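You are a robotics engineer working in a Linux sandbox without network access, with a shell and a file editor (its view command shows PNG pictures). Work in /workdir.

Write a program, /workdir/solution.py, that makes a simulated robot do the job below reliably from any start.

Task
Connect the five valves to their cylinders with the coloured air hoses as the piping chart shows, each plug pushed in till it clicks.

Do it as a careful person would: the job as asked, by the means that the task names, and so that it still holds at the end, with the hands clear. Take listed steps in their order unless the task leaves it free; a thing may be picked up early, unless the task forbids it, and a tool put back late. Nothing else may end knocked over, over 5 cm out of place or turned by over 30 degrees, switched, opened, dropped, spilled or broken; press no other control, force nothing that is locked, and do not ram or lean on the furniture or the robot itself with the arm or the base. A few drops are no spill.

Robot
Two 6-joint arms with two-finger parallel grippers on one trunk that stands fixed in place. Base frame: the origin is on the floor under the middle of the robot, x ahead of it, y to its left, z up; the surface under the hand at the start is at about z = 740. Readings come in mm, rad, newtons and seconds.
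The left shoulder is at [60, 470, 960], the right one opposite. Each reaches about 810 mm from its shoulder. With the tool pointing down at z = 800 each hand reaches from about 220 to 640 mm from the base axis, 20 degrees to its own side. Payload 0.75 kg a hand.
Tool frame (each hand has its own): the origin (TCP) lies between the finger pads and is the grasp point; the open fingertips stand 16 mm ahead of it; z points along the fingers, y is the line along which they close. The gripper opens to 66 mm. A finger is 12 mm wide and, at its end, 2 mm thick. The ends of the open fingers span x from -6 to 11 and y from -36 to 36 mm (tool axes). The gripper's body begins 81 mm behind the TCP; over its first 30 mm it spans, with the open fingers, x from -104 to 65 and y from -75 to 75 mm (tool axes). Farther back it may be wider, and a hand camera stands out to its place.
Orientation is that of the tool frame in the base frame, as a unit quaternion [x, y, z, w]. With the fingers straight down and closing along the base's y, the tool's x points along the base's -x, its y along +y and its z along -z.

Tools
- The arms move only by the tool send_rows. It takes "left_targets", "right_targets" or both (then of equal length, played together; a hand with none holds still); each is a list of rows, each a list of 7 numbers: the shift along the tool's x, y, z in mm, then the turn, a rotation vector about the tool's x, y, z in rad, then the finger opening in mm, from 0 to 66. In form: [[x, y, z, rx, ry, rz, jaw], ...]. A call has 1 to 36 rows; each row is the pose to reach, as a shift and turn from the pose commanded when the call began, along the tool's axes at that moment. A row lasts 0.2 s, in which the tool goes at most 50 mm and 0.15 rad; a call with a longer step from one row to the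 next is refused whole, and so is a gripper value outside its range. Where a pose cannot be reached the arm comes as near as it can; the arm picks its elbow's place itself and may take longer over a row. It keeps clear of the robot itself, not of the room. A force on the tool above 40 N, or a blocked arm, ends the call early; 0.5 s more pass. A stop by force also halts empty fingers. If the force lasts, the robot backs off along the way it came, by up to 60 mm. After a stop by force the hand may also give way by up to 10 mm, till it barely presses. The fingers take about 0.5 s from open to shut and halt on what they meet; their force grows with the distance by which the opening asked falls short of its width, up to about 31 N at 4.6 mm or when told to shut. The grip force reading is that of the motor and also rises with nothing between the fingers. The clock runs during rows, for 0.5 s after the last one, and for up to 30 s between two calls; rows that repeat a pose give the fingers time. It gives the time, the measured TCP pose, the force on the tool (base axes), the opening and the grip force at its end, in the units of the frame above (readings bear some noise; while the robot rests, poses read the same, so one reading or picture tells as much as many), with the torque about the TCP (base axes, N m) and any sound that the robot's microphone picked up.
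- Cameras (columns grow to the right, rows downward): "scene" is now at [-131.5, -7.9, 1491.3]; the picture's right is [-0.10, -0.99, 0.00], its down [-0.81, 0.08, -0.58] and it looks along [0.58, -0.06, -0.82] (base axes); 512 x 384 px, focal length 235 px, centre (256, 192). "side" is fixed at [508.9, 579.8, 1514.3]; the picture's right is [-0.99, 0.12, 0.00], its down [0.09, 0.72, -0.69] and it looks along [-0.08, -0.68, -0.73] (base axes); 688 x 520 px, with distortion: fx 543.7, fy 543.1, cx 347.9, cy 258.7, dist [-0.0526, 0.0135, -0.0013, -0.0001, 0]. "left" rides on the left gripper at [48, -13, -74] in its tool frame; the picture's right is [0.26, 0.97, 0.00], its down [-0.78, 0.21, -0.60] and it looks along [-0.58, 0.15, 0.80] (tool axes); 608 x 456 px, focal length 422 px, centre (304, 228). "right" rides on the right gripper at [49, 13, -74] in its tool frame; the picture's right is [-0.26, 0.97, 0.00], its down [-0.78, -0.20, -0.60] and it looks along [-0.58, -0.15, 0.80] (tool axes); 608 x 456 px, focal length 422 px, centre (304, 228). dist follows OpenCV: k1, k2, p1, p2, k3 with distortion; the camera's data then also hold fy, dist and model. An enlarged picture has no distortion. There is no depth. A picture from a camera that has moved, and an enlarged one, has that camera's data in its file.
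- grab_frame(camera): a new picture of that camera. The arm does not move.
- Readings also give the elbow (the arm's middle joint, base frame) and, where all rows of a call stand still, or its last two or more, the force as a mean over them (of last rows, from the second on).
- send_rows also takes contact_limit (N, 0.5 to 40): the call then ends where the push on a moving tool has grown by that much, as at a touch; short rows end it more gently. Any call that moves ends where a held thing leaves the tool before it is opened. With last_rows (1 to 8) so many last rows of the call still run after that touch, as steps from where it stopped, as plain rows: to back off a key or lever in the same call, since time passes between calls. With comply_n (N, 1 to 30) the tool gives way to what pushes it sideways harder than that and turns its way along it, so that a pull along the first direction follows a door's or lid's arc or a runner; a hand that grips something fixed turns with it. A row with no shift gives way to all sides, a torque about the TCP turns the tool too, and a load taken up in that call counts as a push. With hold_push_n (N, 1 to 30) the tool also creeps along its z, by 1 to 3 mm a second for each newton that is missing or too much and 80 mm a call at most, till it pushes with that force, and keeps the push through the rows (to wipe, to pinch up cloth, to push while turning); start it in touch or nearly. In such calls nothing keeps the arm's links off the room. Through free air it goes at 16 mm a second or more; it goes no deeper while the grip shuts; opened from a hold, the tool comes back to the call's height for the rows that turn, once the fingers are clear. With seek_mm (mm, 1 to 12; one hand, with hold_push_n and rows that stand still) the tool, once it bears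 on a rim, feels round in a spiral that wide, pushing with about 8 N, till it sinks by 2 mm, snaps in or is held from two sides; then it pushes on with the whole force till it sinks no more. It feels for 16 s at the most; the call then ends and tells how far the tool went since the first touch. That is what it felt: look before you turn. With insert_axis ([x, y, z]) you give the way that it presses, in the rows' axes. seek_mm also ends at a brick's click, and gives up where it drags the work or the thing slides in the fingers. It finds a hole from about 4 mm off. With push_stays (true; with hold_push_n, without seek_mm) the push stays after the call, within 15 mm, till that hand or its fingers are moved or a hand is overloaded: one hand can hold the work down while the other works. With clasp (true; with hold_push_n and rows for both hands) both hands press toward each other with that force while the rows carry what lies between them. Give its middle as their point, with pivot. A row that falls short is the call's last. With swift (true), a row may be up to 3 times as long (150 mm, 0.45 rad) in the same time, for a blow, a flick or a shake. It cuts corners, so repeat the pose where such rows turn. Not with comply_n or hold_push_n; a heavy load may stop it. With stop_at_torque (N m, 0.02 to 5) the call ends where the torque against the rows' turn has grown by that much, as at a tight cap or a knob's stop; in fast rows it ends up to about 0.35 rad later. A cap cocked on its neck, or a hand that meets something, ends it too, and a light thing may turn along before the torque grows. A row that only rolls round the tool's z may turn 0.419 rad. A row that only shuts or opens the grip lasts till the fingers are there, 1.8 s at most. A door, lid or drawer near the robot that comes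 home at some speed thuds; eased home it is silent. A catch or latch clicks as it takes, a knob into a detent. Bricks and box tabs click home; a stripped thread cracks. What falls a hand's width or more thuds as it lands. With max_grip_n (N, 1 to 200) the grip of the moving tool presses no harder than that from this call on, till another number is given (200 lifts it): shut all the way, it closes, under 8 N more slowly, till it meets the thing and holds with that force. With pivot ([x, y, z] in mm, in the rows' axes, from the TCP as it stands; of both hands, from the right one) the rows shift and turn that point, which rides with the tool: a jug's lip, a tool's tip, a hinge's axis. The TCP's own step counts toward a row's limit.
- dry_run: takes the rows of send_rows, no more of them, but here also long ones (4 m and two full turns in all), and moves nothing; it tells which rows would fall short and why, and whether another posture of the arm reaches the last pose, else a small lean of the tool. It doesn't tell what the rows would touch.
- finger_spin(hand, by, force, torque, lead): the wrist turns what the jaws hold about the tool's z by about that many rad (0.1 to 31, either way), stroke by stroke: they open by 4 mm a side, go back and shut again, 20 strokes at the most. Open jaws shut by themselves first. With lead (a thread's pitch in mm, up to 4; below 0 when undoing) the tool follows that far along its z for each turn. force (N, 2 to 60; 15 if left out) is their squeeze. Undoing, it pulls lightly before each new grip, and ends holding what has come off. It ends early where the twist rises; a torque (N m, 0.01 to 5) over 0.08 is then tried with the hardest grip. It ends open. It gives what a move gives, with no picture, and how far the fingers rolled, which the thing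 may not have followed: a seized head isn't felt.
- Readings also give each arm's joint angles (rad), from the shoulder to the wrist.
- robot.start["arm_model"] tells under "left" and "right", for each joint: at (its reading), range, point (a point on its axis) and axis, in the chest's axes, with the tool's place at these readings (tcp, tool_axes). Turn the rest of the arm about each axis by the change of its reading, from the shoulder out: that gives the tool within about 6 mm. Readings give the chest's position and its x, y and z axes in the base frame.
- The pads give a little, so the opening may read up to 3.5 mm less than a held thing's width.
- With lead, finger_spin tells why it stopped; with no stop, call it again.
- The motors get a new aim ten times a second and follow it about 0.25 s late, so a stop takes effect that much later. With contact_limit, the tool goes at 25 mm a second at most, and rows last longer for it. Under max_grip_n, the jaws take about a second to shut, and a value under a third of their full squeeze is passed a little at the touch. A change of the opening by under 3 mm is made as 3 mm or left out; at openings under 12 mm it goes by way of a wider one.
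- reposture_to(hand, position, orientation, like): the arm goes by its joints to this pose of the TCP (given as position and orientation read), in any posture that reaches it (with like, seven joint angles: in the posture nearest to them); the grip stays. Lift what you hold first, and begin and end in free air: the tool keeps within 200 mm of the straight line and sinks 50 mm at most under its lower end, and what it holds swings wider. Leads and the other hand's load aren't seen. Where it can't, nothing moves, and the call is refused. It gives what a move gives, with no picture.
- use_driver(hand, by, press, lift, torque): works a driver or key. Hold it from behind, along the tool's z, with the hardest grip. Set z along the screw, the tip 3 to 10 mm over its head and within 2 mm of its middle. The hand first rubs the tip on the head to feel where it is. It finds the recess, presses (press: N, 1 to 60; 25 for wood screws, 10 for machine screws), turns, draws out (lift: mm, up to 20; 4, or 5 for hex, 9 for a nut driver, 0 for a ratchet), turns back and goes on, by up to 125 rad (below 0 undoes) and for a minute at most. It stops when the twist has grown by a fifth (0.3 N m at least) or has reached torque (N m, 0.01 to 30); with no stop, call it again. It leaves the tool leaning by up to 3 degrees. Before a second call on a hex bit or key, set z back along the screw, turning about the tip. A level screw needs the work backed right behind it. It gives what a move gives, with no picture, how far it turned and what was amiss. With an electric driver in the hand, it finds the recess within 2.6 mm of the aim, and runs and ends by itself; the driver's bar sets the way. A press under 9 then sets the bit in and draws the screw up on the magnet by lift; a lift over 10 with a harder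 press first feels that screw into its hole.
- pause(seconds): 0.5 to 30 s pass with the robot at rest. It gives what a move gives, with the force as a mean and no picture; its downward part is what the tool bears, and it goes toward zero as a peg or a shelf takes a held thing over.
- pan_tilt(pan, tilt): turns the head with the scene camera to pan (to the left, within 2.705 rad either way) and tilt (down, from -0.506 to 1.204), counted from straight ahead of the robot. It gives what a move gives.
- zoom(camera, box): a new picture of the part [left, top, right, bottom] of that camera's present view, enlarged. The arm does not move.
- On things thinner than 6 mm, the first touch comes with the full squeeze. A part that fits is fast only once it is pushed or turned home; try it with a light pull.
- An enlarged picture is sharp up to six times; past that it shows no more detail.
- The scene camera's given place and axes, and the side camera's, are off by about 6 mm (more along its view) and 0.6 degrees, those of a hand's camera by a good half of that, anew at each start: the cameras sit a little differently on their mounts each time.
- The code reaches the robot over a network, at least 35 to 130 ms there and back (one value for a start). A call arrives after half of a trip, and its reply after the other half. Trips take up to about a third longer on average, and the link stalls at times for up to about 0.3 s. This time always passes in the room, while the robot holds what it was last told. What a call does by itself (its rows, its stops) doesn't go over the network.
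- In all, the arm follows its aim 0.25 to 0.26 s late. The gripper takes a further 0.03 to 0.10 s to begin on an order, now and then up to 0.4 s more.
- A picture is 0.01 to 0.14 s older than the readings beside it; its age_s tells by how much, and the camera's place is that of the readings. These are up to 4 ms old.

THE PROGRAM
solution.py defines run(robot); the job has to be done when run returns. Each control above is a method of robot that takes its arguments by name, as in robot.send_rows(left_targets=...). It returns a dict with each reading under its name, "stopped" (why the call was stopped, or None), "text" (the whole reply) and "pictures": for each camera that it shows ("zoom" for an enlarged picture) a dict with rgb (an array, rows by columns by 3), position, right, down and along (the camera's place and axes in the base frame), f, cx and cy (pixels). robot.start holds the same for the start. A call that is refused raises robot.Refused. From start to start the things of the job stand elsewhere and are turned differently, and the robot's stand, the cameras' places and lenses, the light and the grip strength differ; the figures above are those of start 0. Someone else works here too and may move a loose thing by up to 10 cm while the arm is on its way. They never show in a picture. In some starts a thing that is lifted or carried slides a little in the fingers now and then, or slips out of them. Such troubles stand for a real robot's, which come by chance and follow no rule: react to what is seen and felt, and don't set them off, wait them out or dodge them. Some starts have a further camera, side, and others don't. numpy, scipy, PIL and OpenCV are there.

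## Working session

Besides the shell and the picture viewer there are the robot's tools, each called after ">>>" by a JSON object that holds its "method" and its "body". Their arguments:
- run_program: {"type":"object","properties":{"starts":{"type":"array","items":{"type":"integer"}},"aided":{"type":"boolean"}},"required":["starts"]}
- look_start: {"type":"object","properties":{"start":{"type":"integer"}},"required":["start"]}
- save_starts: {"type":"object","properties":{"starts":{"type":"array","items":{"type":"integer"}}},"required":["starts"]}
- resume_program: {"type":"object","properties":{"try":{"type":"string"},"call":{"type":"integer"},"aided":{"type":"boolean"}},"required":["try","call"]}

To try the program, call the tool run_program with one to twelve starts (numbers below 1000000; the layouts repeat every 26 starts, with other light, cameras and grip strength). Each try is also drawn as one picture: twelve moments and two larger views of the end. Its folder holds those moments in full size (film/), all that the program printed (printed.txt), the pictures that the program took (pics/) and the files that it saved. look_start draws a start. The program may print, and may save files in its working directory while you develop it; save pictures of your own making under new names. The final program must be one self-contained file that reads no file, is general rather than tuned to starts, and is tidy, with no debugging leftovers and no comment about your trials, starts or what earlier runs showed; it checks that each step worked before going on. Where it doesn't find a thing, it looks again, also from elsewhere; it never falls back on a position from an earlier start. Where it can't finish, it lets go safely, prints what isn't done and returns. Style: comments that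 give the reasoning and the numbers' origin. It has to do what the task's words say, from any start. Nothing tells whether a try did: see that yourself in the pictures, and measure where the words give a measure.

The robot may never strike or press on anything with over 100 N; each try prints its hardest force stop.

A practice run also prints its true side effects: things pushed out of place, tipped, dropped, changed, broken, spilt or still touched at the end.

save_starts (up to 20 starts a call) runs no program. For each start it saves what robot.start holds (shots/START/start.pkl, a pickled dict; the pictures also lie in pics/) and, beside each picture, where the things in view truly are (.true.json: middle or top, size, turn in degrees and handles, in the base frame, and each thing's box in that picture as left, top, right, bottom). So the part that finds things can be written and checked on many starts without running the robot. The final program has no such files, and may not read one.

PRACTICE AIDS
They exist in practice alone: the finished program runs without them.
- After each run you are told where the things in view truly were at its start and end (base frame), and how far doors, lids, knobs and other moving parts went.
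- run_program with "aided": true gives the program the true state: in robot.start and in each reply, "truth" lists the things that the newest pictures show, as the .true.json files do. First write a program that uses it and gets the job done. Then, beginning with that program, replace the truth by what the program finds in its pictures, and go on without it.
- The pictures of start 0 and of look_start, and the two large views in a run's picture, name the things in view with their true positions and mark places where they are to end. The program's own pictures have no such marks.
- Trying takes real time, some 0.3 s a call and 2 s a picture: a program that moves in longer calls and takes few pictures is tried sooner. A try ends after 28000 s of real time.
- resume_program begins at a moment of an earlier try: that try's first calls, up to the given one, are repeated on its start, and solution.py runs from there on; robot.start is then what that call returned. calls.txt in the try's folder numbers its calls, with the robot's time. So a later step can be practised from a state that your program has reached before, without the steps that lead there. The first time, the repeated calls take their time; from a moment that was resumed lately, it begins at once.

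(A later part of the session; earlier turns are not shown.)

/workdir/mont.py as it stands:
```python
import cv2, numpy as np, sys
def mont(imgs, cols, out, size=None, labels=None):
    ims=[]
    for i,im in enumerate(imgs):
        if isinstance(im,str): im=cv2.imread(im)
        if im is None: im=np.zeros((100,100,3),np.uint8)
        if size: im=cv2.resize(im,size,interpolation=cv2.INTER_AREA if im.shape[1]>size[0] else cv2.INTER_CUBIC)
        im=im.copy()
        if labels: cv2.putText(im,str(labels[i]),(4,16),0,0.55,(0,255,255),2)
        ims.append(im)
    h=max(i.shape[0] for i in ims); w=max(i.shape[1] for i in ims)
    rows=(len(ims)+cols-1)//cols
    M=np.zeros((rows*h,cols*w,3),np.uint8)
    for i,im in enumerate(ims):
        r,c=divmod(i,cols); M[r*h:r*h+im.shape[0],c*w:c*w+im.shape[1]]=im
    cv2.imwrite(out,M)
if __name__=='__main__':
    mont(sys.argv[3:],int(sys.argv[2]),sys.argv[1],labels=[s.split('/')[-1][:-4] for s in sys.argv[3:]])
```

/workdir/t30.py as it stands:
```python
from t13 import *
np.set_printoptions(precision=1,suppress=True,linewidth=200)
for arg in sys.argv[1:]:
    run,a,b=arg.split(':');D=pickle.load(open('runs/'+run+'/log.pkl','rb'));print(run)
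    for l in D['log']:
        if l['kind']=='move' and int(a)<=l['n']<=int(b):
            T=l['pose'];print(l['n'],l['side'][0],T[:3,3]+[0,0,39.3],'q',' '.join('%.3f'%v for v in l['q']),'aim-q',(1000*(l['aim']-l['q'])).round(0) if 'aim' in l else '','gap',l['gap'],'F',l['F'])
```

>>> {"method": "run_program", "body": {"starts": [27,51,29,31,35,38,46,42,48,49,30,34]}}

```text
start 27: the program ran to its end; ended at 929 s after 636 calls; force stops 0; side effects: none; picture: runs/030_start27/film.png
truly, at the start (base frame, mm): red air hose middle [456.0, 38.0, 745.0]; red hose plug middle [477.0, 263.0, 747.0], turned 174.0 degrees; red hose plug middle [456.0, -189.0, 747.0], turned 4.0 degrees; blue air hose middle [302.0, 13.0, 745.0]; blue hose plug middle [289.0, 239.0, 748.0], turned 3.0 degrees; blue hose plug middle [314.0, -213.0, 748.0], turned -177.0 degrees; yellow air hose middle [487.0, -125.0, 745.0]; yellow hose plug middle [478.0, 101.0, 748.0], turned -178.0 degrees; yellow hose plug middle [497.0, -352.0, 748.0], turned -178.0 degrees; black air hose middle [325.0, -86.0, 745.0]; black hose plug middle [320.0, 140.0, 748.0], turned -179.0 degrees; black hose plug middle [330.0, -313.0, 748.0], turned -179.0 degrees; green air hose middle [406.0, -149.0, 745.0]; green hose plug middle [366.0, 74.0, 748.0], turned -172.0 degrees; green hose plug middle [454.0, -371.0, 748.0], turned -166.0 degrees
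truly, at the end (base frame, mm): red air hose middle [416.0, 133.0, 763.0]; red hose plug middle [531.0, 54.0, 780.0], turned 90.0 degrees; red hose plug middle [531.0, 205.0, 780.0], turned 90.0 degrees; blue air hose middle [421.0, -91.0, 767.0]; blue hose plug middle [531.0, -195.0, 780.0], turned -89.0 degrees; blue hose plug middle [531.0, 12.0, 780.0], turned -90.0 degrees; yellow air hose middle [418.0, 57.0, 761.0]; yellow hose plug middle [531.0, -30.0, 780.0], turned -90.0 degrees; yellow hose plug middle [531.0, 135.0, 780.0], turned -92.0 degrees; black air hose middle [428.0, -196.0, 766.0]; black hose plug middle [531.0, -325.0, 780.0], turned -90.0 degrees; black hose plug middle [531.0, -72.0, 780.0], turned -90.0 degrees; green air hose middle [417.0, -183.0, 760.0]; green hose plug middle [531.0, -260.0, 780.0], turned 92.0 degrees; green hose plug middle [531.0, -114.0, 780.0], turned 92.0 degrees; red tape gun middle [459.0, 427.0, 769.0], turned 5.0 degrees
seated 10 steps 11 cpu 76 real 1586

start 51: the program ran to its end; ended at 980 s after 650 calls; force stops 1, the hardest at 40 N; side effects: none; picture: runs/030_start51/film.png
truly, at the start (base frame, mm): red air hose middle [505.0, -80.0, 745.0]; red hose plug middle [513.0, 146.0, 748.0], turned 177.0 degrees; red hose plug middle [497.0, -307.0, 748.0], turned 177.0 degrees; blue air hose middle [287.0, -58.0, 745.0]; blue hose plug middle [275.0, 168.0, 748.0], turned 3.0 degrees; blue hose plug middle [298.0, -284.0, 748.0], turned -177.0 degrees; yellow air hose middle [450.0, -50.0, 745.0]; yellow hose plug middle [436.0, 176.0, 748.0], turned -177.0 degrees; yellow hose plug middle [464.0, -276.0, 748.0], turned -177.0 degrees; black air hose middle [323.0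, 35.0, 745.0]; black hose plug middle [364.0, 258.0, 748.0], turned 169.0 degrees; black hose plug middle [281.0, -187.0, 748.0], turned -26.0 degrees; green air hose middle [474.0, -168.0, 745.0]; green hose plug middle [474.0, 59.0, 748.0], turned 180.0 degrees; green hose plug middle [475.0, -394.0, 748.0], turned 180.0 degrees; red tape gun middle [459.0, 427.0, 769.0], turned 5.0 degrees
truly, at the end (base frame, mm): red air hose middle [417.0, 134.0, 761.0]; red hose plug middle [531.0, 54.0, 780.0], turned -89.0 degrees; red hose plug middle [531.0, 205.0, 780.0], turned 93.0 degrees; blue air hose middle [420.0, -88.0, 768.0]; blue hose plug middle [531.0, -195.0, 780.0], turned 88.0 degrees; yellow air hose middle [417.0, 57.0, 763.0]; yellow hose plug middle [531.0, -30.0, 780.0], turned -89.0 degrees; yellow hose plug middle [531.0, 135.0, 780.0], turned -93.0 degrees; black air hose middle [428.0, -200.0, 769.0]; black hose plug middle [531.0, -325.0, 780.0], turned -90.0 degrees; black hose plug middle [531.0, -72.0, 780.0], turned -89.0 degrees; green air hose middle [415.0, -183.0, 762.0]; green hose plug middle [531.0, -260.0, 780.0], turned -84.0 degrees; green hose plug middle [531.0, -114.0, 780.0], turned -93.0 degrees; red tape gun middle [459.0, 427.0, 769.0], turned 5.0 degrees; brown carton back bottom flap middle [344.0, 660.0, 751.0], turned to 0.0 degrees (shut 90.0, open 0.0)
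truly, parts that move: brown carton back bottom flap turns from 90 (shut) to 0 (open) degrees: 0 at the start, 0 to 0 on the way, 0 at the end
seated 10 steps 16 cpu 109 real 1662

start 29: the program ran to its end; ended at 1028 s after 686 calls; force stops 2, the hardest at 48 N; side effects: none; picture: runs/030_start29/film.png
truly, at the start (base frame, mm): red air hose middle [419.0, -26.0, 745.0]; red hose plug middle [423.0, 201.0, 748.0], turned 177.0 degrees; red hose plug middle [415.0, -252.0, 748.0], turned -57.0 degrees; blue air hose middle [322.0, -205.0, 745.0]; blue hose plug middle [304.0, 21.0, 748.0], turned 5.0 degrees; blue hose plug middle [341.0, -431.0, 748.0], turned -176.0 degrees; yellow air hose middle [493.0, 5.0, 745.0]; yellow hose plug middle [507.0, 231.0, 748.0], turned 174.0 degrees; yellow hose plug middle [481.0, -222.0, 748.0], turned 176.0 degrees; black air hose middle [394.0, -125.0, 746.0]; black hose plug middle [343.0, 95.0, 747.0], turned -166.0 degrees; black hose plug middle [449.0, -345.0, 748.0], turned 7.0 degrees; green air hose middle [464.0, -158.0, 750.0]; green hose plug middle [544.0, 45.0, 793.0], turned 29.0 degrees; green hose plug middle [400.0, -374.0, 747.0], turned 167.0 degrees
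truly, at the end (base frame, mm): red air hose middle [421.0, 105.0, 761.0]; red hose plug middle [530.0, 4.0, 780.0], turned 88.0 degrees; red hose plug middle [530.0, 155.0, 780.0], turned 90.0 degrees; blue air hose middle [422.0, -137.0, 763.0]; blue hose plug middle [531.0, -245.0, 780.0], turned 41.0 degrees; blue hose plug middle [531.0, -38.0, 779.0], turned -96.0 degrees; yellow air hose middle [416.0, 5.0, 764.0]; yellow hose plug middle [531.0, -80.0, 780.0], turned -83.0 degrees; yellow hose plug middle [531.0, 85.0, 780.0], turned 93.0 degrees; black air hose middle [429.0, -245.0, 761.0]; black hose plug middle [531.0, -375.0, 780.0], turned 88.0 degrees; black hose plug middle [531.0, -122.0, 780.0], turned 92.0 degrees; green air hose middle [417.0, -230.0, 761.0]; green hose plug middle [531.0, -310.0, 780.0], turned -89.0 degrees; green hose plug middle [531.0, -164.0, 780.0], turned -92.0 degrees; red tape gun middle [459.0, 377.0, 769.0], turned 5.0 degrees
seated 10 steps 15 cpu 122 real 1715

start 31: the program ran to its end; ended at 1009 s after 609 calls; force stops 2, the hardest at 41 N; side effects: none; picture: runs/030_start31/film.png
truly, at the start (base frame, mm): red air hose middle [425.0, -186.0, 745.0]; red hose plug middle [427.0, 41.0, 748.0], turned 2.0 degrees; red hose plug middle [423.0, -412.0, 748.0], turned 179.0 degrees; blue air hose middle [341.0, -33.0, 745.0]; blue hose plug middle [352.0, 192.0, 747.0], turned 180.0 degrees; blue hose plug middle [285.0, -246.0, 748.0], turned -38.0 degrees; yellow air hose middle [462.0, -147.0, 745.0]; yellow hose plug middle [465.0, 80.0, 748.0], turned 179.0 degrees; yellow hose plug middle [459.0, -373.0, 748.0], turned 179.0 degrees; black air hose middle [345.0, -194.0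, 747.0]; black hose plug middle [504.0, -59.0, 747.0], turned 115.0 degrees; black hose plug middle [284.0, -400.0, 747.0], turned -1.0 degrees; green air hose middle [409.0, -91.0, 745.0]; green hose plug middle [419.0, 135.0, 748.0], turned 177.0 degrees; green hose plug middle [400.0, -318.0, 748.0], turned 176.0 degrees
truly, at the end (base frame, mm): red air hose middle [417.0, 84.0, 761.0]; red hose plug middle [531.0, 4.0, 780.0], turned -90.0 degrees; red hose plug middle [531.0, 155.0, 780.0], turned -97.0 degrees; blue air hose middle [423.0, -158.0, 762.0]; blue hose plug middle [531.0, -245.0, 780.0], turned -100.0 degrees; blue hose plug middle [530.0, -38.0, 779.0], turned 83.0 degrees; yellow air hose middle [417.0, 7.0, 766.0]; yellow hose plug middle [531.0, -80.0, 780.0], turned -91.0 degrees; yellow hose plug middle [531.0, 85.0, 780.0], turned -91.0 degrees; black air hose middle [429.0, -245.0, 760.0]; black hose plug middle [531.0, -375.0, 780.0], turned 86.0 degrees; black hose plug middle [531.0, -122.0, 780.0], turned 95.0 degrees; green air hose middle [416.0, -234.0, 764.0]; green hose plug middle [531.0, -310.0, 780.0], turned -89.0 degrees; green hose plug middle [531.0, -164.0, 780.0], turned -90.0 degrees; red tape gun middle [459.0, 377.0, 769.0], turned 5.0 degrees
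seated 10 steps 14 cpu 146 real 1723

start 35: the program ran to its end; ended at 983 s after 653 calls; force stops 1, the hardest at 43 N; side effects: none; picture: runs/030_start35/film.png
truly, at the start (base frame, mm): red air hose middle [377.0, -9.0, 745.0]; red hose plug middle [350.0, 215.0, 747.0], turned -178.0 degrees; red hose plug middle [440.0, -226.0, 747.0], turned 19.0 degrees; blue air hose middle [283.0, -89.0, 745.0]; blue hose plug middle [276.0, 137.0, 748.0], turned 2.0 degrees; blue hose plug middle [291.0, -316.0, 748.0], turned -178.0 degrees; yellow air hose middle [508.0, -53.0, 745.0]; yellow hose plug middle [509.0, 173.0, 748.0], turned 179.0 degrees; yellow hose plug middle [507.0, -280.0, 748.0], turned 179.0 degrees; black air hose middle [388.0, 70.0, 746.0]; black hose plug middle [425.0, 292.0, 748.0], turned -10.0 degrees; black hose plug middle [324.0, -147.0, 747.0], turned 161.0 degrees; green air hose middle [426.0, -69.0, 745.0]; green hose plug middle [382.0, 149.0, 747.0], turned 18.0 degrees; green hose plug middle [398.0, -289.0, 747.0], turned 164.0 degrees; red tape gun middle [459.0, 427.0, 769.0], turned 5.0 degrees
truly, at the end (base frame, mm): red air hose middle [416.0, 135.0, 762.0]; red hose plug middle [531.0, 54.0, 780.0], turned 88.0 degrees; red hose plug middle [531.0, 205.0, 780.0], turned 90.0 degrees; blue air hose middle [422.0, -88.0, 764.0]; blue hose plug middle [531.0, -195.0, 780.0], turned 85.0 degrees; blue hose plug middle [531.0, 12.0, 780.0], turned -90.0 degrees; yellow air hose middle [416.0, 60.0, 761.0]; yellow hose plug middle [530.0, -30.0, 780.0], turned 85.0 degrees; yellow hose plug middle [531.0, 135.0, 780.0], turned 92.0 degrees; black air hose middle [432.0, -203.0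, 766.0]; black hose plug middle [531.0, -325.0, 779.0], turned -91.0 degrees; black hose plug middle [531.0, -72.0, 780.0], turned -89.0 degrees; green air hose middle [415.0, -183.0, 770.0]; green hose plug middle [531.0, -260.0, 780.0], turned 93.0 degrees; green hose plug middle [531.0, -114.0, 780.0], turned 90.0 degrees; red tape gun middle [459.0, 427.0, 769.0], turned 5.0 degrees
seated 10 steps 15 cpu 91 real 1713

start 38: the program ran to its end; ended at 1279 s after 878 calls; force stops 1, the hardest at 40 N; side effects: none; picture: runs/030_start38/film.png
truly, at the start (base frame, mm): red air hose middle [339.0, -38.0, 745.0]; red hose plug middle [300.0, 185.0, 748.0], turned -172.0 degrees; red hose plug middle [377.0, -262.0, 748.0], turned -172.0 degrees; blue air hose middle [246.0, -41.0, 745.0]; blue hose plug middle [230.0, 185.0, 748.0], turned 4.0 degrees; blue hose plug middle [262.0, -267.0, 748.0], turned -176.0 degrees; yellow air hose middle [389.0, -184.0, 745.0]; yellow hose plug middle [405.0, 42.0, 748.0], turned 176.0 degrees; yellow hose plug middle [374.0, -410.0, 748.0], turned 176.0 degrees; black air hose middle [338.0, -220.0, 745.0]; black hose plug middle [341.0, 6.0, 748.0], turned -4.0 degrees; black hose plug middle [332.0, -446.0, 747.0], turned 179.0 degrees; green air hose middle [457.0, 36.0, 745.0]; green hose plug middle [475.0, 261.0, 748.0], turned 175.0 degrees; green hose plug middle [437.0, -190.0, 748.0], turned 175.0 degrees; piping chart middle [743.0, -165.0, 940.0], turned -93.0 degrees
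truly, at the end (base frame, mm): red air hose middle [366.0, 84.0, 763.0]; red hose plug middle [481.0, 4.0, 780.0], turned -87.0 degrees; red hose plug middle [481.0, 155.0, 780.0], turned 104.0 degrees; blue air hose middle [369.0, -138.0, 772.0]; blue hose plug middle [481.0, -245.0, 780.0], turned -88.0 degrees; blue hose plug middle [481.0, -38.0, 780.0], turned -90.0 degrees; yellow air hose middle [367.0, 7.0, 761.0]; yellow hose plug middle [481.0, -80.0, 780.0], turned 89.0 degrees; yellow hose plug middle [481.0, 85.0, 780.0], turned -92.0 degrees; black air hose middle [378.0, -245.0, 767.0]; black hose plug middle [481.0, -375.0, 780.0], turned -90.0 degrees; black hose plug middle [481.0, -122.0, 780.0], turned -91.0 degrees; green air hose middle [368.0, -230.0, 761.0]; green hose plug middle [481.0, -310.0, 780.0], turned -86.0 degrees; green hose plug middle [481.0, -164.0, 780.0], turned -92.0 degrees; red tape gun middle [409.0, 377.0, 769.0], turned 5.0 degrees
seated 10 steps 22 cpu 127 real 1960

start 46: the program ran to its end; ended at 896 s after 574 calls; force stops 0; side effects: none; picture: runs/030_start46/film.png
truly, at the start (base frame, mm): red air hose middle [440.0, -68.0, 747.0]; red hose plug middle [379.0, 150.0, 747.0], turned 11.0 degrees; red hose plug middle [511.0, -283.0, 747.0], turned -160.0 degrees; blue air hose middle [303.0, -40.0, 745.0]; blue hose plug middle [323.0, 185.0, 748.0], turned -5.0 degrees; blue hose plug middle [284.0, -266.0, 748.0], turned 175.0 degrees; yellow air hose middle [466.0, -47.0, 745.0]; yellow hose plug middle [466.0, 178.0, 748.0], turned -176.0 degrees; yellow hose plug middle [429.0, -269.0, 748.0], turned -15.0 degrees; black air hose middle [338.0, -133.0, 745.0]; black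 hose plug middle [336.0, 94.0, 748.0], turned 180.0 degrees; black hose plug middle [339.0, -359.0, 748.0], turned 180.0 degrees; green air hose middle [397.0, -152.0, 745.0]; green hose plug middle [408.0, 74.0, 748.0], turned -11.0 degrees; green hose plug middle [393.0, -379.0, 748.0], turned 180.0 degrees
truly, at the end (base frame, mm): red air hose middle [417.0, 35.0, 761.0]; red hose plug middle [531.0, -46.0, 780.0], turned -88.0 degrees; red hose plug middle [531.0, 105.0, 780.0], turned -89.0 degrees; blue air hose middle [422.0, -190.0, 763.0]; blue hose plug middle [532.0, -295.0, 780.0], turned -89.0 degrees; blue hose plug middle [531.0, -88.0, 780.0], turned -92.0 degrees; yellow air hose middle [417.0, -45.0, 764.0]; yellow hose plug middle [531.0, -130.0, 780.0], turned -88.0 degrees; yellow hose plug middle [531.0, 35.0, 780.0], turned -94.0 degrees; black air hose middle [428.0, -296.0, 767.0]; black hose plug middle [531.0, -425.0, 779.0], turned -87.0 degrees; black hose plug middle [531.0, -172.0, 780.0], turned -92.0 degrees; green air hose middle [417.0, -280.0, 761.0]; green hose plug middle [531.0, -360.0, 780.0], turned -87.0 degrees; green hose plug middle [531.0, -214.0, 780.0], turned -92.0 degrees; brown carton back bottom flap middle [343.0, 560.0, 751.0], turned to 0.0 degrees (shut 90.0, open 0.0)
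truly, parts that move: brown carton back bottom flap turns from 90 (shut) to 0 (open) degrees: 0 at the start, 0 to 0 on the way, 0 at the end; brown carton right bottom flap turns from 90 (shut) to 0 (open) degrees: -0 at the start, -0 to -0 on the way, -0 at the end
seated 10 steps 11 cpu 92 real 1577

start 42: the program ran to its end; ended at 958 s after 651 calls; force stops 0; side effects: none; picture: runs/030_start42/film.png
truly, at the start (base frame, mm): red air hose middle [454.0, -60.0, 745.0]; red hose plug middle [457.0, 166.0, 748.0], turned 179.0 degrees; red hose plug middle [452.0, -287.0, 748.0], turned 179.0 degrees; blue air hose middle [248.0, -163.0, 745.0]; blue hose plug middle [234.0, 63.0, 748.0], turned 4.0 degrees; blue hose plug middle [262.0, -389.0, 748.0], turned -177.0 degrees; yellow air hose middle [422.0, -141.0, 745.0]; yellow hose plug middle [401.0, 85.0, 748.0], turned -175.0 degrees; yellow hose plug middle [443.0, -366.0, 748.0], turned -175.0 degrees; black air hose middle [296.0, -94.0, 745.0]; black hose plug middle [290.0, 132.0, 748.0], turned -179.0 degrees; black hose plug middle [300.0, -321.0, 748.0], turned -179.0 degrees; green air hose middle [335.0, -150.0, 745.0]; green hose plug middle [328.0, 76.0, 748.0], turned -179.0 degrees; green hose plug middle [342.0, -377.0, 748.0], turned -179.0 degrees
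truly, at the end (base frame, mm): red air hose middle [366.0, 84.0, 762.0]; red hose plug middle [481.0, 4.0, 780.0], turned 91.0 degrees; red hose plug middle [481.0, 155.0, 780.0], turned 92.0 degrees; blue air hose middle [371.0, -139.0, 768.0]; blue hose plug middle [481.0, -245.0, 780.0], turned 75.0 degrees; blue hose plug middle [481.0, -38.0, 780.0], turned -93.0 degrees; yellow air hose middle [367.0, 6.0, 765.0]; yellow hose plug middle [481.0, -80.0, 780.0], turned -90.0 degrees; yellow hose plug middle [481.0, 85.0, 780.0], turned -92.0 degrees; black air hose middle [377.0, -246.0, 766.0]; black hose plug middle [480.0, -375.0, 780.0], turned -88.0 degrees; black hose plug middle [481.0, -122.0, 780.0], turned -91.0 degrees; green air hose middle [367.0, -231.0, 761.0]; green hose plug middle [481.0, -310.0, 780.0], turned 89.0 degrees; green hose plug middle [481.0, -164.0, 780.0], turned 120.0 degrees; red tape gun middle [409.0, 377.0, 769.0], turned 5.0 degrees
seated 10 steps 12 cpu 92 real 1623

start 48: the program ran to its end; ended at 1335 s after 887 calls; force stops 0; side effects: none; picture: runs/030_start48/film.png
truly, at the start (base frame, mm): red air hose middle [364.0, -206.0, 745.0]; red hose plug middle [360.0, 21.0, 748.0], turned -180.0 degrees; red hose plug middle [369.0, -432.0, 748.0], turned -180.0 degrees; blue air hose middle [267.0, -37.0, 745.0]; blue hose plug middle [279.0, 189.0, 748.0], turned -3.0 degrees; blue hose plug middle [254.0, -263.0, 748.0], turned 176.0 degrees; yellow air hose middle [414.0, -135.0, 746.0]; yellow hose plug middle [466.0, 85.0, 748.0], turned -28.0 degrees; yellow hose plug middle [383.0, -359.0, 747.0], turned 174.0 degrees; black air hose middle [284.0, -99.0, 745.0]; black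 hose plug middle [290.0, 127.0, 748.0], turned 178.0 degrees; black hose plug middle [277.0, -326.0, 748.0], turned 178.0 degrees; green air hose middle [428.0, 33.0, 745.0]; green hose plug middle [406.0, 258.0, 748.0], turned 7.0 degrees; green hose plug middle [449.0, -192.0, 748.0], turned 177.0 degrees; piping chart middle [712.0, -194.0, 940.0], turned -86.0 degrees
truly, at the end (base frame, mm): red air hose middle [367.0, 85.0, 761.0]; red hose plug middle [481.0, 155.0, 780.0], turned 89.0 degrees; blue air hose middle [376.0, -154.0, 775.0]; blue hose plug middle [481.0, -245.0, 780.0], turned 88.0 degrees; blue hose plug middle [482.0, -38.0, 780.0], turned 91.0 degrees; yellow air hose middle [367.0, 6.0, 764.0]; yellow hose plug middle [481.0, -80.0, 780.0], turned -88.0 degrees; yellow hose plug middle [481.0, 85.0, 780.0], turned -90.0 degrees; black air hose middle [377.0, -241.0, 772.0]; black hose plug middle [482.0, -375.0, 780.0], turned 90.0 degrees; black hose plug middle [481.0, -122.0, 780.0], turned -108.0 degrees; green air hose middle [364.0, -238.0, 762.0]; green hose plug middle [481.0, -310.0, 780.0], turned -66.0 degrees; green hose plug middle [481.0, -164.0, 780.0], turned -91.0 degrees; red tape gun middle [408.0, 377.0, 769.0], turned 5.0 degrees; brown carton right bottom flap middle [297.0, 580.0, 744.0], turned to -0.0 degrees (shut 90.0, open 0.0)
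truly, parts that move: brown carton right bottom flap turns from 90 (shut) to 0 (open) degrees: -0 at the start, -0 to -0 on the way, -0 at the end
seated 10 steps 21 cpu 156 real 2140

start 49: the program ran to its end; ended at 1012 s after 691 calls; force stops 0; side effects: none; picture: runs/030_start49/film.png
truly, at the start (base frame, mm): red air hose middle [450.0, 67.0, 745.0]; red hose plug middle [488.0, 290.0, 748.0], turned 171.0 degrees; red hose plug middle [422.0, -158.0, 748.0], turned 177.0 degrees; blue air hose middle [311.0, -10.0, 745.0]; blue hose plug middle [299.0, 216.0, 748.0], turned 3.0 degrees; blue hose plug middle [323.0, -236.0, 748.0], turned -177.0 degrees; yellow air hose middle [470.0, -83.0, 746.0]; yellow hose plug middle [531.0, 130.0, 747.0], turned 154.0 degrees; yellow hose plug middle [477.0, -306.0, 747.0], turned 12.0 degrees; black air hose middle [379.0, -137.0, 745.0]; black hose plug middle [338.0, 86.0, 748.0], turned -170.0 degrees; black hose plug middle [420.0, -360.0, 748.0], turned -170.0 degrees; green air hose middle [462.0, 30.0, 746.0]; green hose plug middle [417.0, 252.0, 747.0], turned 6.0 degrees; green hose plug middle [503.0, -192.0, 747.0], turned -171.0 degrees
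truly, at the end (base frame, mm): red air hose middle [417.0, 132.0, 762.0]; red hose plug middle [531.0, 54.0, 780.0], turned 89.0 degrees; red hose plug middle [531.0, 205.0, 780.0], turned 90.0 degrees; blue air hose middle [420.0, -89.0, 771.0]; blue hose plug middle [531.0, -195.0, 780.0], turned -86.0 degrees; blue hose plug middle [531.0, 12.0, 780.0], turned -89.0 degrees; yellow air hose middle [416.0, 54.0, 765.0]; yellow hose plug middle [531.0, -30.0, 780.0], turned 89.0 degrees; yellow hose plug middle [531.0, 135.0, 780.0], turned 90.0 degrees; black air hose middle [428.0, -196.0, 768.0]; black hose plug middle [531.0, -325.0, 780.0], turned 89.0 degrees; black hose plug middle [531.0, -72.0, 780.0], turned 97.0 degrees; green air hose middle [417.0, -182.0, 761.0]; green hose plug middle [531.0, -260.0, 780.0], turned 90.0 degrees; green hose plug middle [531.0, -114.0, 780.0], turned 92.0 degrees; red tape gun middle [457.0, 433.0, 769.0], turned 0.0 degrees
seated 10 steps 17 cpu 96 real 1706

start 30: the program ran to its end; ended at 932 s after 613 calls; force stops 0; side effects: none; picture: runs/030_start30/film.png
truly, at the start (base frame, mm): red air hose middle [431.0, -139.0, 745.0]; red hose plug middle [451.0, 86.0, 748.0], turned 2.0 degrees; red hose plug middle [404.0, -363.0, 748.0], turned -10.0 degrees; blue air hose middle [261.0, -84.0, 745.0]; blue hose plug middle [258.0, 143.0, 748.0], turned 1.0 degrees; blue hose plug middle [263.0, -310.0, 748.0], turned -180.0 degrees; yellow air hose middle [388.0, -5.0, 745.0]; yellow hose plug middle [376.0, 221.0, 748.0], turned -175.0 degrees; yellow hose plug middle [377.0, -231.0, 748.0], turned 168.0 degrees; black air hose middle [302.0, -82.0, 745.0]; black hose plug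 middle [300.0, 144.0, 748.0], turned -180.0 degrees; black hose plug middle [304.0, -309.0, 748.0], turned -180.0 degrees; green air hose middle [357.0, -84.0, 745.0]; green hose plug middle [347.0, 143.0, 748.0], turned -178.0 degrees; green hose plug middle [366.0, -310.0, 748.0], turned -178.0 degrees
truly, at the end (base frame, mm): red air hose middle [367.0, 135.0, 761.0]; red hose plug middle [481.0, 54.0, 780.0], turned -88.0 degrees; red hose plug middle [481.0, 205.0, 780.0], turned 100.0 degrees; blue air hose middle [371.0, -89.0, 769.0]; blue hose plug middle [481.0, -195.0, 780.0], turned -88.0 degrees; blue hose plug middle [481.0, 12.0, 780.0], turned -89.0 degrees; yellow air hose middle [367.0, 57.0, 763.0]; yellow hose plug middle [481.0, -30.0, 780.0], turned 88.0 degrees; yellow hose plug middle [481.0, 135.0, 780.0], turned 91.0 degrees; black air hose middle [377.0, -195.0, 768.0]; black hose plug middle [481.0, -325.0, 780.0], turned 88.0 degrees; black hose plug middle [481.0, -72.0, 780.0], turned 91.0 degrees; green air hose middle [366.0, -183.0, 760.0]; green hose plug middle [481.0, -260.0, 780.0], turned 89.0 degrees; green hose plug middle [481.0, -114.0, 780.0], turned 92.0 degrees; red tape gun middle [409.0, 427.0, 769.0], turned 5.0 degrees
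seated 10 steps 14 cpu 99 real 1595

start 34: the program ran to its end; ended at 917 s after 628 calls; force stops 0; side effects: none; picture: runs/030_start34/film.png
truly, at the start (base frame, mm): red air hose middle [419.0, -170.0, 745.0]; red hose plug middle [373.0, 52.0, 748.0], turned -169.0 degrees; red hose plug middle [464.0, -392.0, 748.0], turned -169.0 degrees; blue air hose middle [255.0, -90.0, 745.0]; blue hose plug middle [256.0, 137.0, 748.0], turned 0.0 degrees; blue hose plug middle [254.0, -316.0, 748.0], turned 179.0 degrees; yellow air hose middle [464.0, -43.0, 745.0]; yellow hose plug middle [465.0, 184.0, 748.0], turned 179.0 degrees; yellow hose plug middle [463.0, -269.0, 748.0], turned 179.0 degrees; black air hose middle [346.0, -178.0, 747.0]; black hose plug middle [280.0, 38.0, 747.0], turned 15.0 degrees; black hose plug middle [408.0, -396.0, 747.0], turned -164.0 degrees; green air hose middle [355.0, -94.0, 745.0]; green hose plug middle [324.0, 127.0, 748.0], turned -161.0 degrees; green hose plug middle [317.0, -312.0, 748.0], turned -20.0 degrees
truly, at the end (base frame, mm): red air hose middle [366.0, 134.0, 762.0]; red hose plug middle [481.0, 54.0, 780.0], turned 88.0 degrees; red hose plug middle [481.0, 205.0, 780.0], turned 89.0 degrees; blue air hose middle [371.0, -89.0, 766.0]; blue hose plug middle [481.0, -195.0, 780.0], turned -87.0 degrees; blue hose plug middle [481.0, 12.0, 780.0], turned -89.0 degrees; yellow air hose middle [367.0, 57.0, 762.0]; yellow hose plug middle [481.0, -30.0, 780.0], turned 90.0 degrees; yellow hose plug middle [481.0, 135.0, 780.0], turned 91.0 degrees; black air hose middle [379.0, -195.0, 760.0]; black hose plug middle [481.0, -325.0, 780.0], turned -91.0 degrees;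 black hose plug middle [481.0, -72.0, 780.0], turned -91.0 degrees; green air hose middle [366.0, -183.0, 761.0]; green hose plug middle [481.0, -260.0, 780.0], turned 89.0 degrees; green hose plug middle [481.0, -114.0, 780.0], turned 91.0 degrees; red tape gun middle [409.0, 427.0, 769.0], turned 5.0 degrees
seated 10 steps 12 cpu 81 real 1565
```

```bash
cd /workdir && ./sum.sh runs/030_start{51,29,31,35,38,48,49} | grep -v "c-\?[0-9]* PLUG\( far \[[-0-9 ]*\]\)\?\( x\)\? + OK$"; python3 mont.py v/a.png 3 $(for s in 51 48 29 31 35 49; do ls runs/030_start$s/d*_survey.jpg | tail -1; done)
```

```text
== runs/030_start51
31 L red A [-27 175] 90 l0 r36 back cr 0.00 c-60 LAY [-115 255] 90 
240 L yellow C [-103 204] 96 l20 r0 cr 0.00 c196 LAY [-115 284] 96 
358 R black D [-255 -158] -99 l20 r0 cr 1.00 c345 !something is in the way of a finger
377 R black D [-255 -158] -99 l40 r0 cr 1.00 c432 !something is in the way of a finger
396 L black D [-174 284] 78 l0 r0 cr 0.00 c244 STOP !stopped in row 1 (left hand): the force on th
413 R black D [-224 -0] -94 l0 r0 BARE cr 0.00 c296 LAY [-167 -160] -94 
== runs/030_start29
127 L yellow C [-34 308] 85 l20 r0 back cr 0.00 c62 LAY [-115 308] 85 
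148 L yellow C [-121 316] 117 l0 r0 cr 0.00 c-11 LAY [-167 356] 92 
327 R green L4 [-164 -417] -73 l40 r0 cr 0.00 c-194 PLUG !the plug sits badly in the fingers LAY [-164 -414] -73 
350 R green L4 [-167 -417] -74 l20 r0 cr 0.00 c-143 LAY [-115 -377] -74 
371 R green L4 [-127 -389] -62 l40 r0 cr 0.00 c-194 PLUG STOP + OK
548 L yellow C [-145 193] 88 l0 r0 BARE cr 0.00 c365 LAY [-141 273] 88  STOP
== runs/030_start31
31 R black D [-256 -325] -90 l40 r0 cr 0.00 c197 PLUG far [-150 -382] <heard: thud> + OK
121 L red A [-113 119] 92 l0 r0 cr 0.00 c205 LAY [-193 239] 92 
240 R blue B [-131 -464] -71 l15 r0 BARE cr 0.00 c256 LAY [-193 -424] -71 
353 L yellow C [-78 157] 86 l0 r0 cr 0.00 c263 LAY [-141 277] 86 
376 R green E [-131 -54] -85 l0 r0 BARE cr 0.00 c316 LAY [-141 -134] -85  STOP
489 L yellow C [-152 259] 104 l40 r-12 cr 0.00 c254 PLUG far [-150 340] x STOP + OK
== runs/030_start35
31 L yellow C [-31 201] 91 l0 r36 back cr 0.00 c-27 LAY [-167 321] 91 
234 L black D [-156 65] -109 l0 r0 BARE cr 0.00 c285 LAY [-193 65] -109  STOP
257 R black D [-194 -20] -95 l0 r0 BARE cr 0.00 c168 LAY [-193 -100] -95 
467 R green E [-107 -314] -82 l40 r0 cr 0.00 c146 !something is in the way of a finger
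486 R green E [-118 -322] -83 l20 r0 cr 0.00 c78 LAY [-167 -362] -83 
555 R green L4 [-163 -420] -73 l40 r0 cr 0.00 c-200 PLUG x x x + OK
== runs/030_start38
31 R green E [-53 -109] -92 l40 r24 cr 0.00 c-125 !something is in the way of a finger
52 R green E [-49 -109] -93 l0 r-18 back cr 0.00 c-215 LAY [-193 -109] -93 
122 R green L4 [-159 -417] -71 l40 r0 cr 0.00 c-194 PLUG x x x + OK
329 R yellow L2 [-115 -329] -94 l40 r0 cr 0.00 c220 PLUG far [-150 -175] x x x + OK
434 R yellow C [-192 -92] -80 l0 r0 BARE cr 0.00 c-82 LAY [-219 -12] -80 
455 R yellow C [-231 -103] -79 l40 r0 back cr 0.86 c-82 !something is in the way of a finger
517 L red A [-181 216] 97 l20 r0 cr 0.00 c241 LAY [-193 256] 97 
631 R blue B [-240 -187] -81 l40 r-24 cr 0.00 c281 PLUG far [-150 -298] STOP x + OK
726 R blue L3 [-235 -285] -95 l40 r0 cr 0.00 c-189 !the arm falls short
739 R blue L3 [-235 -285] -95 l40 r0 cr 0.00 c-136 !the arm falls short
752 R blue L3 [-235 -285] -95 l40 r0 cr 0.00 c-109 !the arm falls short
767 R blue L3 [-235 -285] -95 l40 r0 cr 0.00 c21 !the arm falls short
780 R blue L3 [-235 -285] -95 l40 r0 cr 0.00 c75 !the arm falls short
793 R blue L3 [-230 -246] -97 l15 r0 BARE cr 0.00 c133 LAY [-193 -126] -97 
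814 R blue L3 [-236 -19] -163 l0 r0 back BARE cr 0.00 c189 LAY [-172 -80] -102 SWING
== runs/030_start48
99 R black LIFT [-205 -61] -169 l0 r0 back BARE cr 0.00 c10 LAY [-145 -137] -102 SWING
123 R black LIFT [-207 -111] -150 l0 r0 back BARE cr 0.00 c2 !something is in the way of a finger
146 R black LIFT [-196 -86] -160 l0 r0 back BARE cr 0.00 c12 !the fingers shut to 0 mm
170 R green E [-41 -112] -87 l0 r-36 back cr 0.00 c88 LAY [-167 -152] -87 
303 R black LIFT [-233 -94] -170 l0 r0 back BARE cr 1.00 c192 !something is in the way of a finger STOP
322 L red A [-130 98] 95 l0 r0 cr 0.00 c215 LAY [-141 258] 95 
455 R yellow L2 [-107 -316] -88 l40 r0 cr 0.00 c216 PLUG far [-125 -180] x x x + OK
655 R blue L3 [-267 -260] -94 l0 r-18 cr 0.00 c-120 LAY [-193 -260] -94 
717 R black LIFT [-233 -91] -165 l0 r0 back BARE cr 0.00 c175 !the fingers shut to 1 mm
734 R black LIFT [-232 -90] -166 l0 r0 back BARE cr 0.00 c304 !the fingers shut to 1 mm
751 R black LIFT [-205 -79] -165 l0 r0 back BARE cr 0.00 c368 LAY [-147 -139] -102 SWING
775 R black LIFT [-235 -130] -164 l0 r0 back BARE cr 0.00 c240 LAY [-175 -170] -102 SWING
799 R black LIFT [-158 -350] -76 l40 r0 cr 0.00 c106 PLUG x x + OK
== runs/030_start49
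31 L yellow C [-14 149] 42 l40 r-12 cr 0.00 c79 !it lies awkwardly
42 R yellow C [-82 -15] 86 l15 r0 BARE cr 0.00 c99 LAY [-219 144] 86 
63 L yellow C [-132 215] 21 l0 r0 BARE cr 0.00 c229 LAY [-219 255] 21 
231 L red L1 [-161 394] 66 l40 r18 cr 1.00 c-63 LAY [-141 354] 66 
253 L red L1 [-173 384] 72 l40 r0 cr 1.00 c-70 !something is in the way of a finger
272 L red L1 [-197 163] 138 l0 r0 back BARE cr 0.00 c4 LAY [-153 187] 102 SWING
296 L red L1 [-194 332] 90 l0 r0 BARE cr 0.00 c-29 LAY [-141 252] 90 
317 L red L1 [-209 408] 90 l40 r0 cr 0.00 c-100 PLUG x x + OK
```

View /workdir/v/a.png

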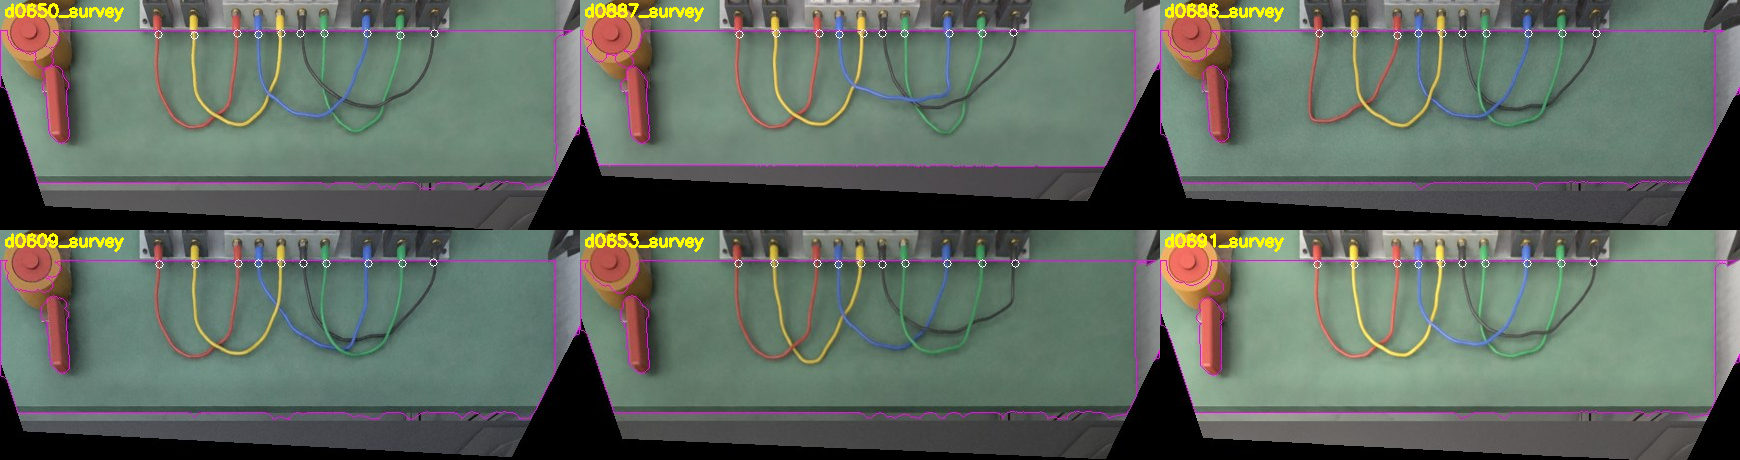

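```bash
cd /workdir && grep -h "STOPPED" runs/030_start{51,29,31,35,38,48}/dev.txt | cut -c1-150; python3 t30.py 030_start29:557:566 030_start31:386:394 030_start35:243:252 030_start51:401:408 030_start38:727:735 | cut -c1-140
```

```text
[406 638s] STOPPED stopped in row 1 (left hand): the force on the tool passed its limit at 40 N (the readings are from after the stop); the commanded 
[405 629s] STOPPED stopped in row 3 (right hand): the force on the tool passed its limit at 40 N (the readings are from after the stop); the commanded
[566 860s] STOPPED stopped in row 4 (left hand): the force on the tool passed its limit at 48 N (the readings are from after the stop); the commanded 
[394 677s] STOPPED stopped in row 6 (right hand): the force on the tool passed its limit at 41 N (the readings are from after the stop); the commanded
[535 918s] STOPPED stopped in row 2 (left hand): the force on the tool passed its limit at 40 N (the readings are from after the stop); the commanded 
[252 412s] STOPPED stopped in row 7 (left hand): the force on the tool passed its limit at 43 N (the readings are from after the stop); the commanded 
[675 1001s] STOPPED stopped in row 3 (right hand): the force on the tool passed its limit at 40 N (the readings are from after the stop); the commande
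[316 518s] STOPPED stopped in row 4 (right hand): the held thing left the tool; the commanded pose is now the measured one
030_start29
557 l [-146.4  188.1   16.2] q 0.829 0.772 1.433 -0.012 0.951 2.485 aim-q [ -1. -10. -10.   2.   1.  -2.] gap 27.2 F [0.1, 0.1, 3.5]
558 l [-146.4  188.2   15.9] q 0.828 0.773 1.433 -0.012 0.951 2.485 aim-q [ -1. -11. -10.   2.   1.  -2.] gap 4.4 F [-1.1, 1.8, 2.8]
559 l [-148.2  189.8   55. ] q 0.829 0.698 1.425 -0.012 1.047 2.485 aim-q [  1. -42. -15.   2.   4.  -2.] gap 4.4 F [0.5, -1.2, -7.1]
560 l [-141.9  266.6   49.1] q 0.700 0.564 1.707 -0.010 0.874 2.250 aim-q [-5.  2. -3. -1.  0. -5.] gap 4.4 F [0.9, -1.4, 2.6]
561 l [-141.7  269.5   27.6] q 0.694 0.612 1.709 -0.010 0.834 2.243 aim-q [-0. -7. -6. -7. -2.  2.] gap 4.4 F [-0.4, -0.2, 3.4]
562 l [-142.1  269.8   21.2] q 0.694 0.627 1.708 -0.010 0.824 2.243 aim-q [ 0. -8. -8. -4. -3.  3.] gap 4.4 F [-3.2, 2.0, 3.1]
563 l [-141.8  270.    17.6] q 0.693 0.637 1.704 -0.010 0.822 2.241 aim-q [  2.  -9. -10.  -4.  -5.   5.] gap 4.4 F [-5.6, 3.6, 2.7]
564 l [-135.9  265.8   20.1] q 0.695 0.637 1.693 -0.017 0.808 2.231 aim-q [ 0. -8.  1.  3.  9. 15.] gap 49.6 F [7.0, -6.7, 0.3]
565 l [-137.4  265.9   64.5] q 0.699 0.529 1.707 -0.023 0.883 2.227 aim-q [ 12. -35.  12.   8.  18.  21.] gap 53.6 F [16.5, -10.5, -8.3]
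030_start31
386 r [-129.3  -49.1   15.5] q 0.752 0.755 1.463 0.059 0.937 2.286 aim-q [ -2. -12.  -9.   2.  -4.  -3.] gap 4.1 F [-5.8, -4.8, 4.6]
387 r [-131.2  -50.9   55.4] q 0.752 0.676 1.459 0.059 1.031 2.286 aim-q [ -2. -38. -19.   2.   7.  -3.] gap 4.1 F [4.6, 4.1, -5.1]
388 r [-141.1 -130.8   46.7] q 0.634 0.519 1.796 0.056 0.817 2.135 aim-q [ 0.  0. -9. -2.  8.  6.] gap 4.1 F [-2.0, -1.6, 1.9]
389 r [-142.2 -132.    26.7] q 0.634 0.568 1.794 0.054 0.785 2.147 aim-q [  4.  -8. -15.   1.  -5.   0.] gap 4.1 F [-5.3, -3.4, 3.2]
390 r [-140.4 -130.6   21.7] q 0.634 0.585 1.783 0.054 0.780 2.150 aim-q [ 5. -9. -9.  2. -5.  0.] gap 4.1 F [-5.7, -4.3, 3.0]
391 r [-140.4 -130.    18.6] q 0.635 0.593 1.781 0.054 0.773 2.152 aim-q [  7. -10.  -7.   2.  -6.   1.] gap 4.1 F [-4.7, -5.1, 3.5]
392 r [-133.2 -129.7   19.9] q 0.627 0.594 1.774 0.049 0.759 2.157 aim-q [ 15. -11.   1.   7.   8.  -4.] gap 54.2 F [3.2, -0.9, 0.3]
393 r [-137.1 -132.5   64.4] q 0.629 0.484 1.785 0.044 0.859 2.171 aim-q [ 14. -35.  15.   8.  -2.   2.] gap 54.2 F [11.6, 2.9, -6.1]
030_start35
243 l [-154.5   69.1   15.6] q 0.937 0.902 1.161 -0.019 1.049 -0.920 aim-q [ -3. -16.  11.  -2.  -5.  -1.] gap 27.2 F [1.0, -0.8, 3.5]
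244 l [-159.7   69.9   15. ] q 0.943 0.897 1.174 -0.016 1.051 -0.920 aim-q [ -9. -11.  -2.  -5.  -7.  -1.] gap 4.4 F [-2.6, 1.1, 10.8]
245 l [-158.8   71.3   54.4] q 0.940 0.829 1.163 -0.017 1.136 -0.920 aim-q [  1. -44. -14.  -2.   7.   0.] gap 4.2 F [0.7, -1.8, -6.0]
246 l [-189.    69.8   50.6] q 0.993 0.767 1.300 -0.028 1.040 -0.855 aim-q [  4.   5. -11.   2.   9.   0.] gap 4.2 F [1.9, -0.8, 2.4]
247 l [-190.8   71.3   25.8] q 0.993 0.815 1.299 -0.026 1.009 -0.857 aim-q [  4. -10. -20.   5.   3.  -1.] gap 4.2 F [-3.0, 6.0, 2.3]
248 l [-190.5   70.3   22.1] q 0.994 0.827 1.290 -0.026 1.009 -0.857 aim-q [  4. -12. -10.   3.  -2.   2.] gap 4.2 F [-3.9, 8.0, 1.9]
249 l [-190.3   69.3   21. ] q 0.995 0.830 1.287 -0.026 1.005 -0.855 aim-q [ 5. -8. -7.  3. -5.  3.] gap 4.2 F [-4.5, 9.3, 6.3]
250 l [-172.8   77.    22.5] q 0.964 0.830 1.282 -0.042 0.997 -0.841 aim-q [ 36.  -8.  -2.  19.   3. -11.] gap 53.6 F [7.1, -0.7, -1.9]
251 l [-173.8   81.8   64.5] q 0.961 0.738 1.302 -0.044 1.066 -0.826 aim-q [ 20. -39.   2.   6.  11.   2.] gap 53.9 F [9.9, -8.2, -5.3]
030_start51
401 l [-174.3  283.9   25.2] q 0.613 0.468 1.993 -0.007 0.703 2.042 aim-q [ 3. -5. -4.  3.  6. -1.] gap 27.3 F [2.0, -0.7, 3.7]
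402 l [-175.8  282.5   19.6] q 0.618 0.482 1.994 -0.007 0.689 2.046 aim-q [-1. -6. -1.  2.  0. -2.] gap 27.3 F [1.6, -0.4, 3.5]
403 l [-175.9  282.5   14.9] q 0.618 0.494 1.996 -0.007 0.674 2.046 aim-q [-3. -6. -1.  2.  2. -5.] gap 27.3 F [1.5, -0.6, 6.8]
404 l [-175.8  282.5   14.9] q 0.618 0.494 1.996 -0.007 0.674 2.046 aim-q [-5. -3.  1.  2. -2. -7.] gap 27.3 F [1.7, -0.6, 10.1]
405 l [-175.7  282.5   14.8] q 0.618 0.494 1.997 -0.007 0.672 2.042 aim-q [-7. -3.  2.  2. -2. -6.] gap 27.6 F [1.3, -1.9, 12.5]
407 l [-181.   283.2   14.7] q 0.625 0.491 2.004 -0.009 0.682 2.037 aim-q [  0. -15.  -5.  -1.  -1.  -2.] gap 13.3 F [-2.1, 1.7, -0.8]
408 l [-180.6  283.    14.7] q 0.626 0.491 2.004 -0.010 0.681 2.037 aim-q [  0. -15.  -4.  -0.   0.  -2.] gap 27.3 F [-0.3, -0.1, 0.9]
030_start38
727 r [-228.1 -215.    75.6] q 0.998 0.438 2.043 -0.344 1.243 2.845 aim-q [  5.  11. -10.  -3.   1.   3.] gap 40.3 F [-0.3, -1.5, 2.4]
729 r [-232.  -261.2   39.4] q 0.933 0.478 2.193 -0.414 1.065 2.876 aim-q [-2. -3. -1. -4. -1.  1.] gap 27.0 F [1.0, 2.0, 2.5]
731 r [-232.5 -262.8   37.6] q 0.931 0.481 2.199 -0.417 1.056 2.876 aim-q [-18.   6.  28. -24. -40.  11.] gap 27.0 F [0.4, 2.0, 3.7]
732 r [-232.4 -263.3   37.4] q 0.930 0.482 2.199 -0.417 1.056 2.876 aim-q [-17.  27.  22. -29. -52.  21.] gap 27.0 F [0.9, 2.3, 3.1]
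733 r [-232.3 -263.2   37.4] q 0.929 0.482 2.198 -0.417 1.056 2.876 aim-q [  0. -13.  -3.  -1.   2.   0.] gap 27.0 F [1.0, 1.3, 3.3]
734 r [-232.4 -263.3   37.3] q 0.930 0.482 2.199 -0.417 1.056 2.876 aim-q [  0. -13.  -3.  -1.   2.   0.] gap 27.0 F [0.1, 1.4, 3.4]
735 r [-233.1 -264.3   37.8] q 0.930 0.483 2.200 -0.417 1.061 2.876 aim-q [  27. -173.   28.   37.  122.  -38.] gap 27.0 F [2.1, 2.5, -2.9]
```

```bash
cd /workdir && python3 t30.py 030_start29:565:570 030_start31:393:398 030_start35:251:256 | cut -c1-140; python3 mont.py v/a.png 2 runs/030_start29/d0548_survey.jpg $(ls runs/030_start29/d057*_survey.jpg) runs/030_start31/d0376_survey.jpg $(ls runs/030_start31/d0{39,40}*_survey.jpg 2>/dev/null) runs/030_start35/d0234_survey.jpg runs/030_start35/d0257_survey.jpg
```

```text
030_start29
565 l [-137.4  265.9   64.5] q 0.699 0.529 1.707 -0.023 0.883 2.227 aim-q [ 12. -35.  12.   8.  18.  21.] gap 53.6 F [16.5, -10.5, -8.3]
567 l [-160.   281.6  204.6] q 0.715 0.210 1.692 -0.044 1.183 2.154 aim-q [  1. -38. -10.  -4.  -1.   4.] gap 54.9 F [1.3, -0.8, -4.4]
030_start31
393 r [-137.1 -132.5   64.4] q 0.629 0.484 1.785 0.044 0.859 2.171 aim-q [ 14. -35.  15.   8.  -2.   2.] gap 54.2 F [11.6, 2.9, -6.1]
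395 r [-168.6 -156.7  217.7] q 0.640 0.101 1.790 0.023 1.197 1.941 aim-q [  9. -40.  -8.  -2. -22.  23.] gap 55.4 F [0.6, -0.2, -4.6]
030_start35
251 l [-173.8   81.8   64.5] q 0.961 0.738 1.302 -0.044 1.066 -0.826 aim-q [ 20. -39.   2.   6.  11.   2.] gap 53.9 F [9.9, -8.2, -5.3]
253 l [-191.6  152.   222.6] q 0.907 0.281 1.521 -0.051 1.236 -0.501 aim-q [  3. -50.   3.   3. -12.   8.] gap 54.7 F [0.2, -0.5, -4.8]
```

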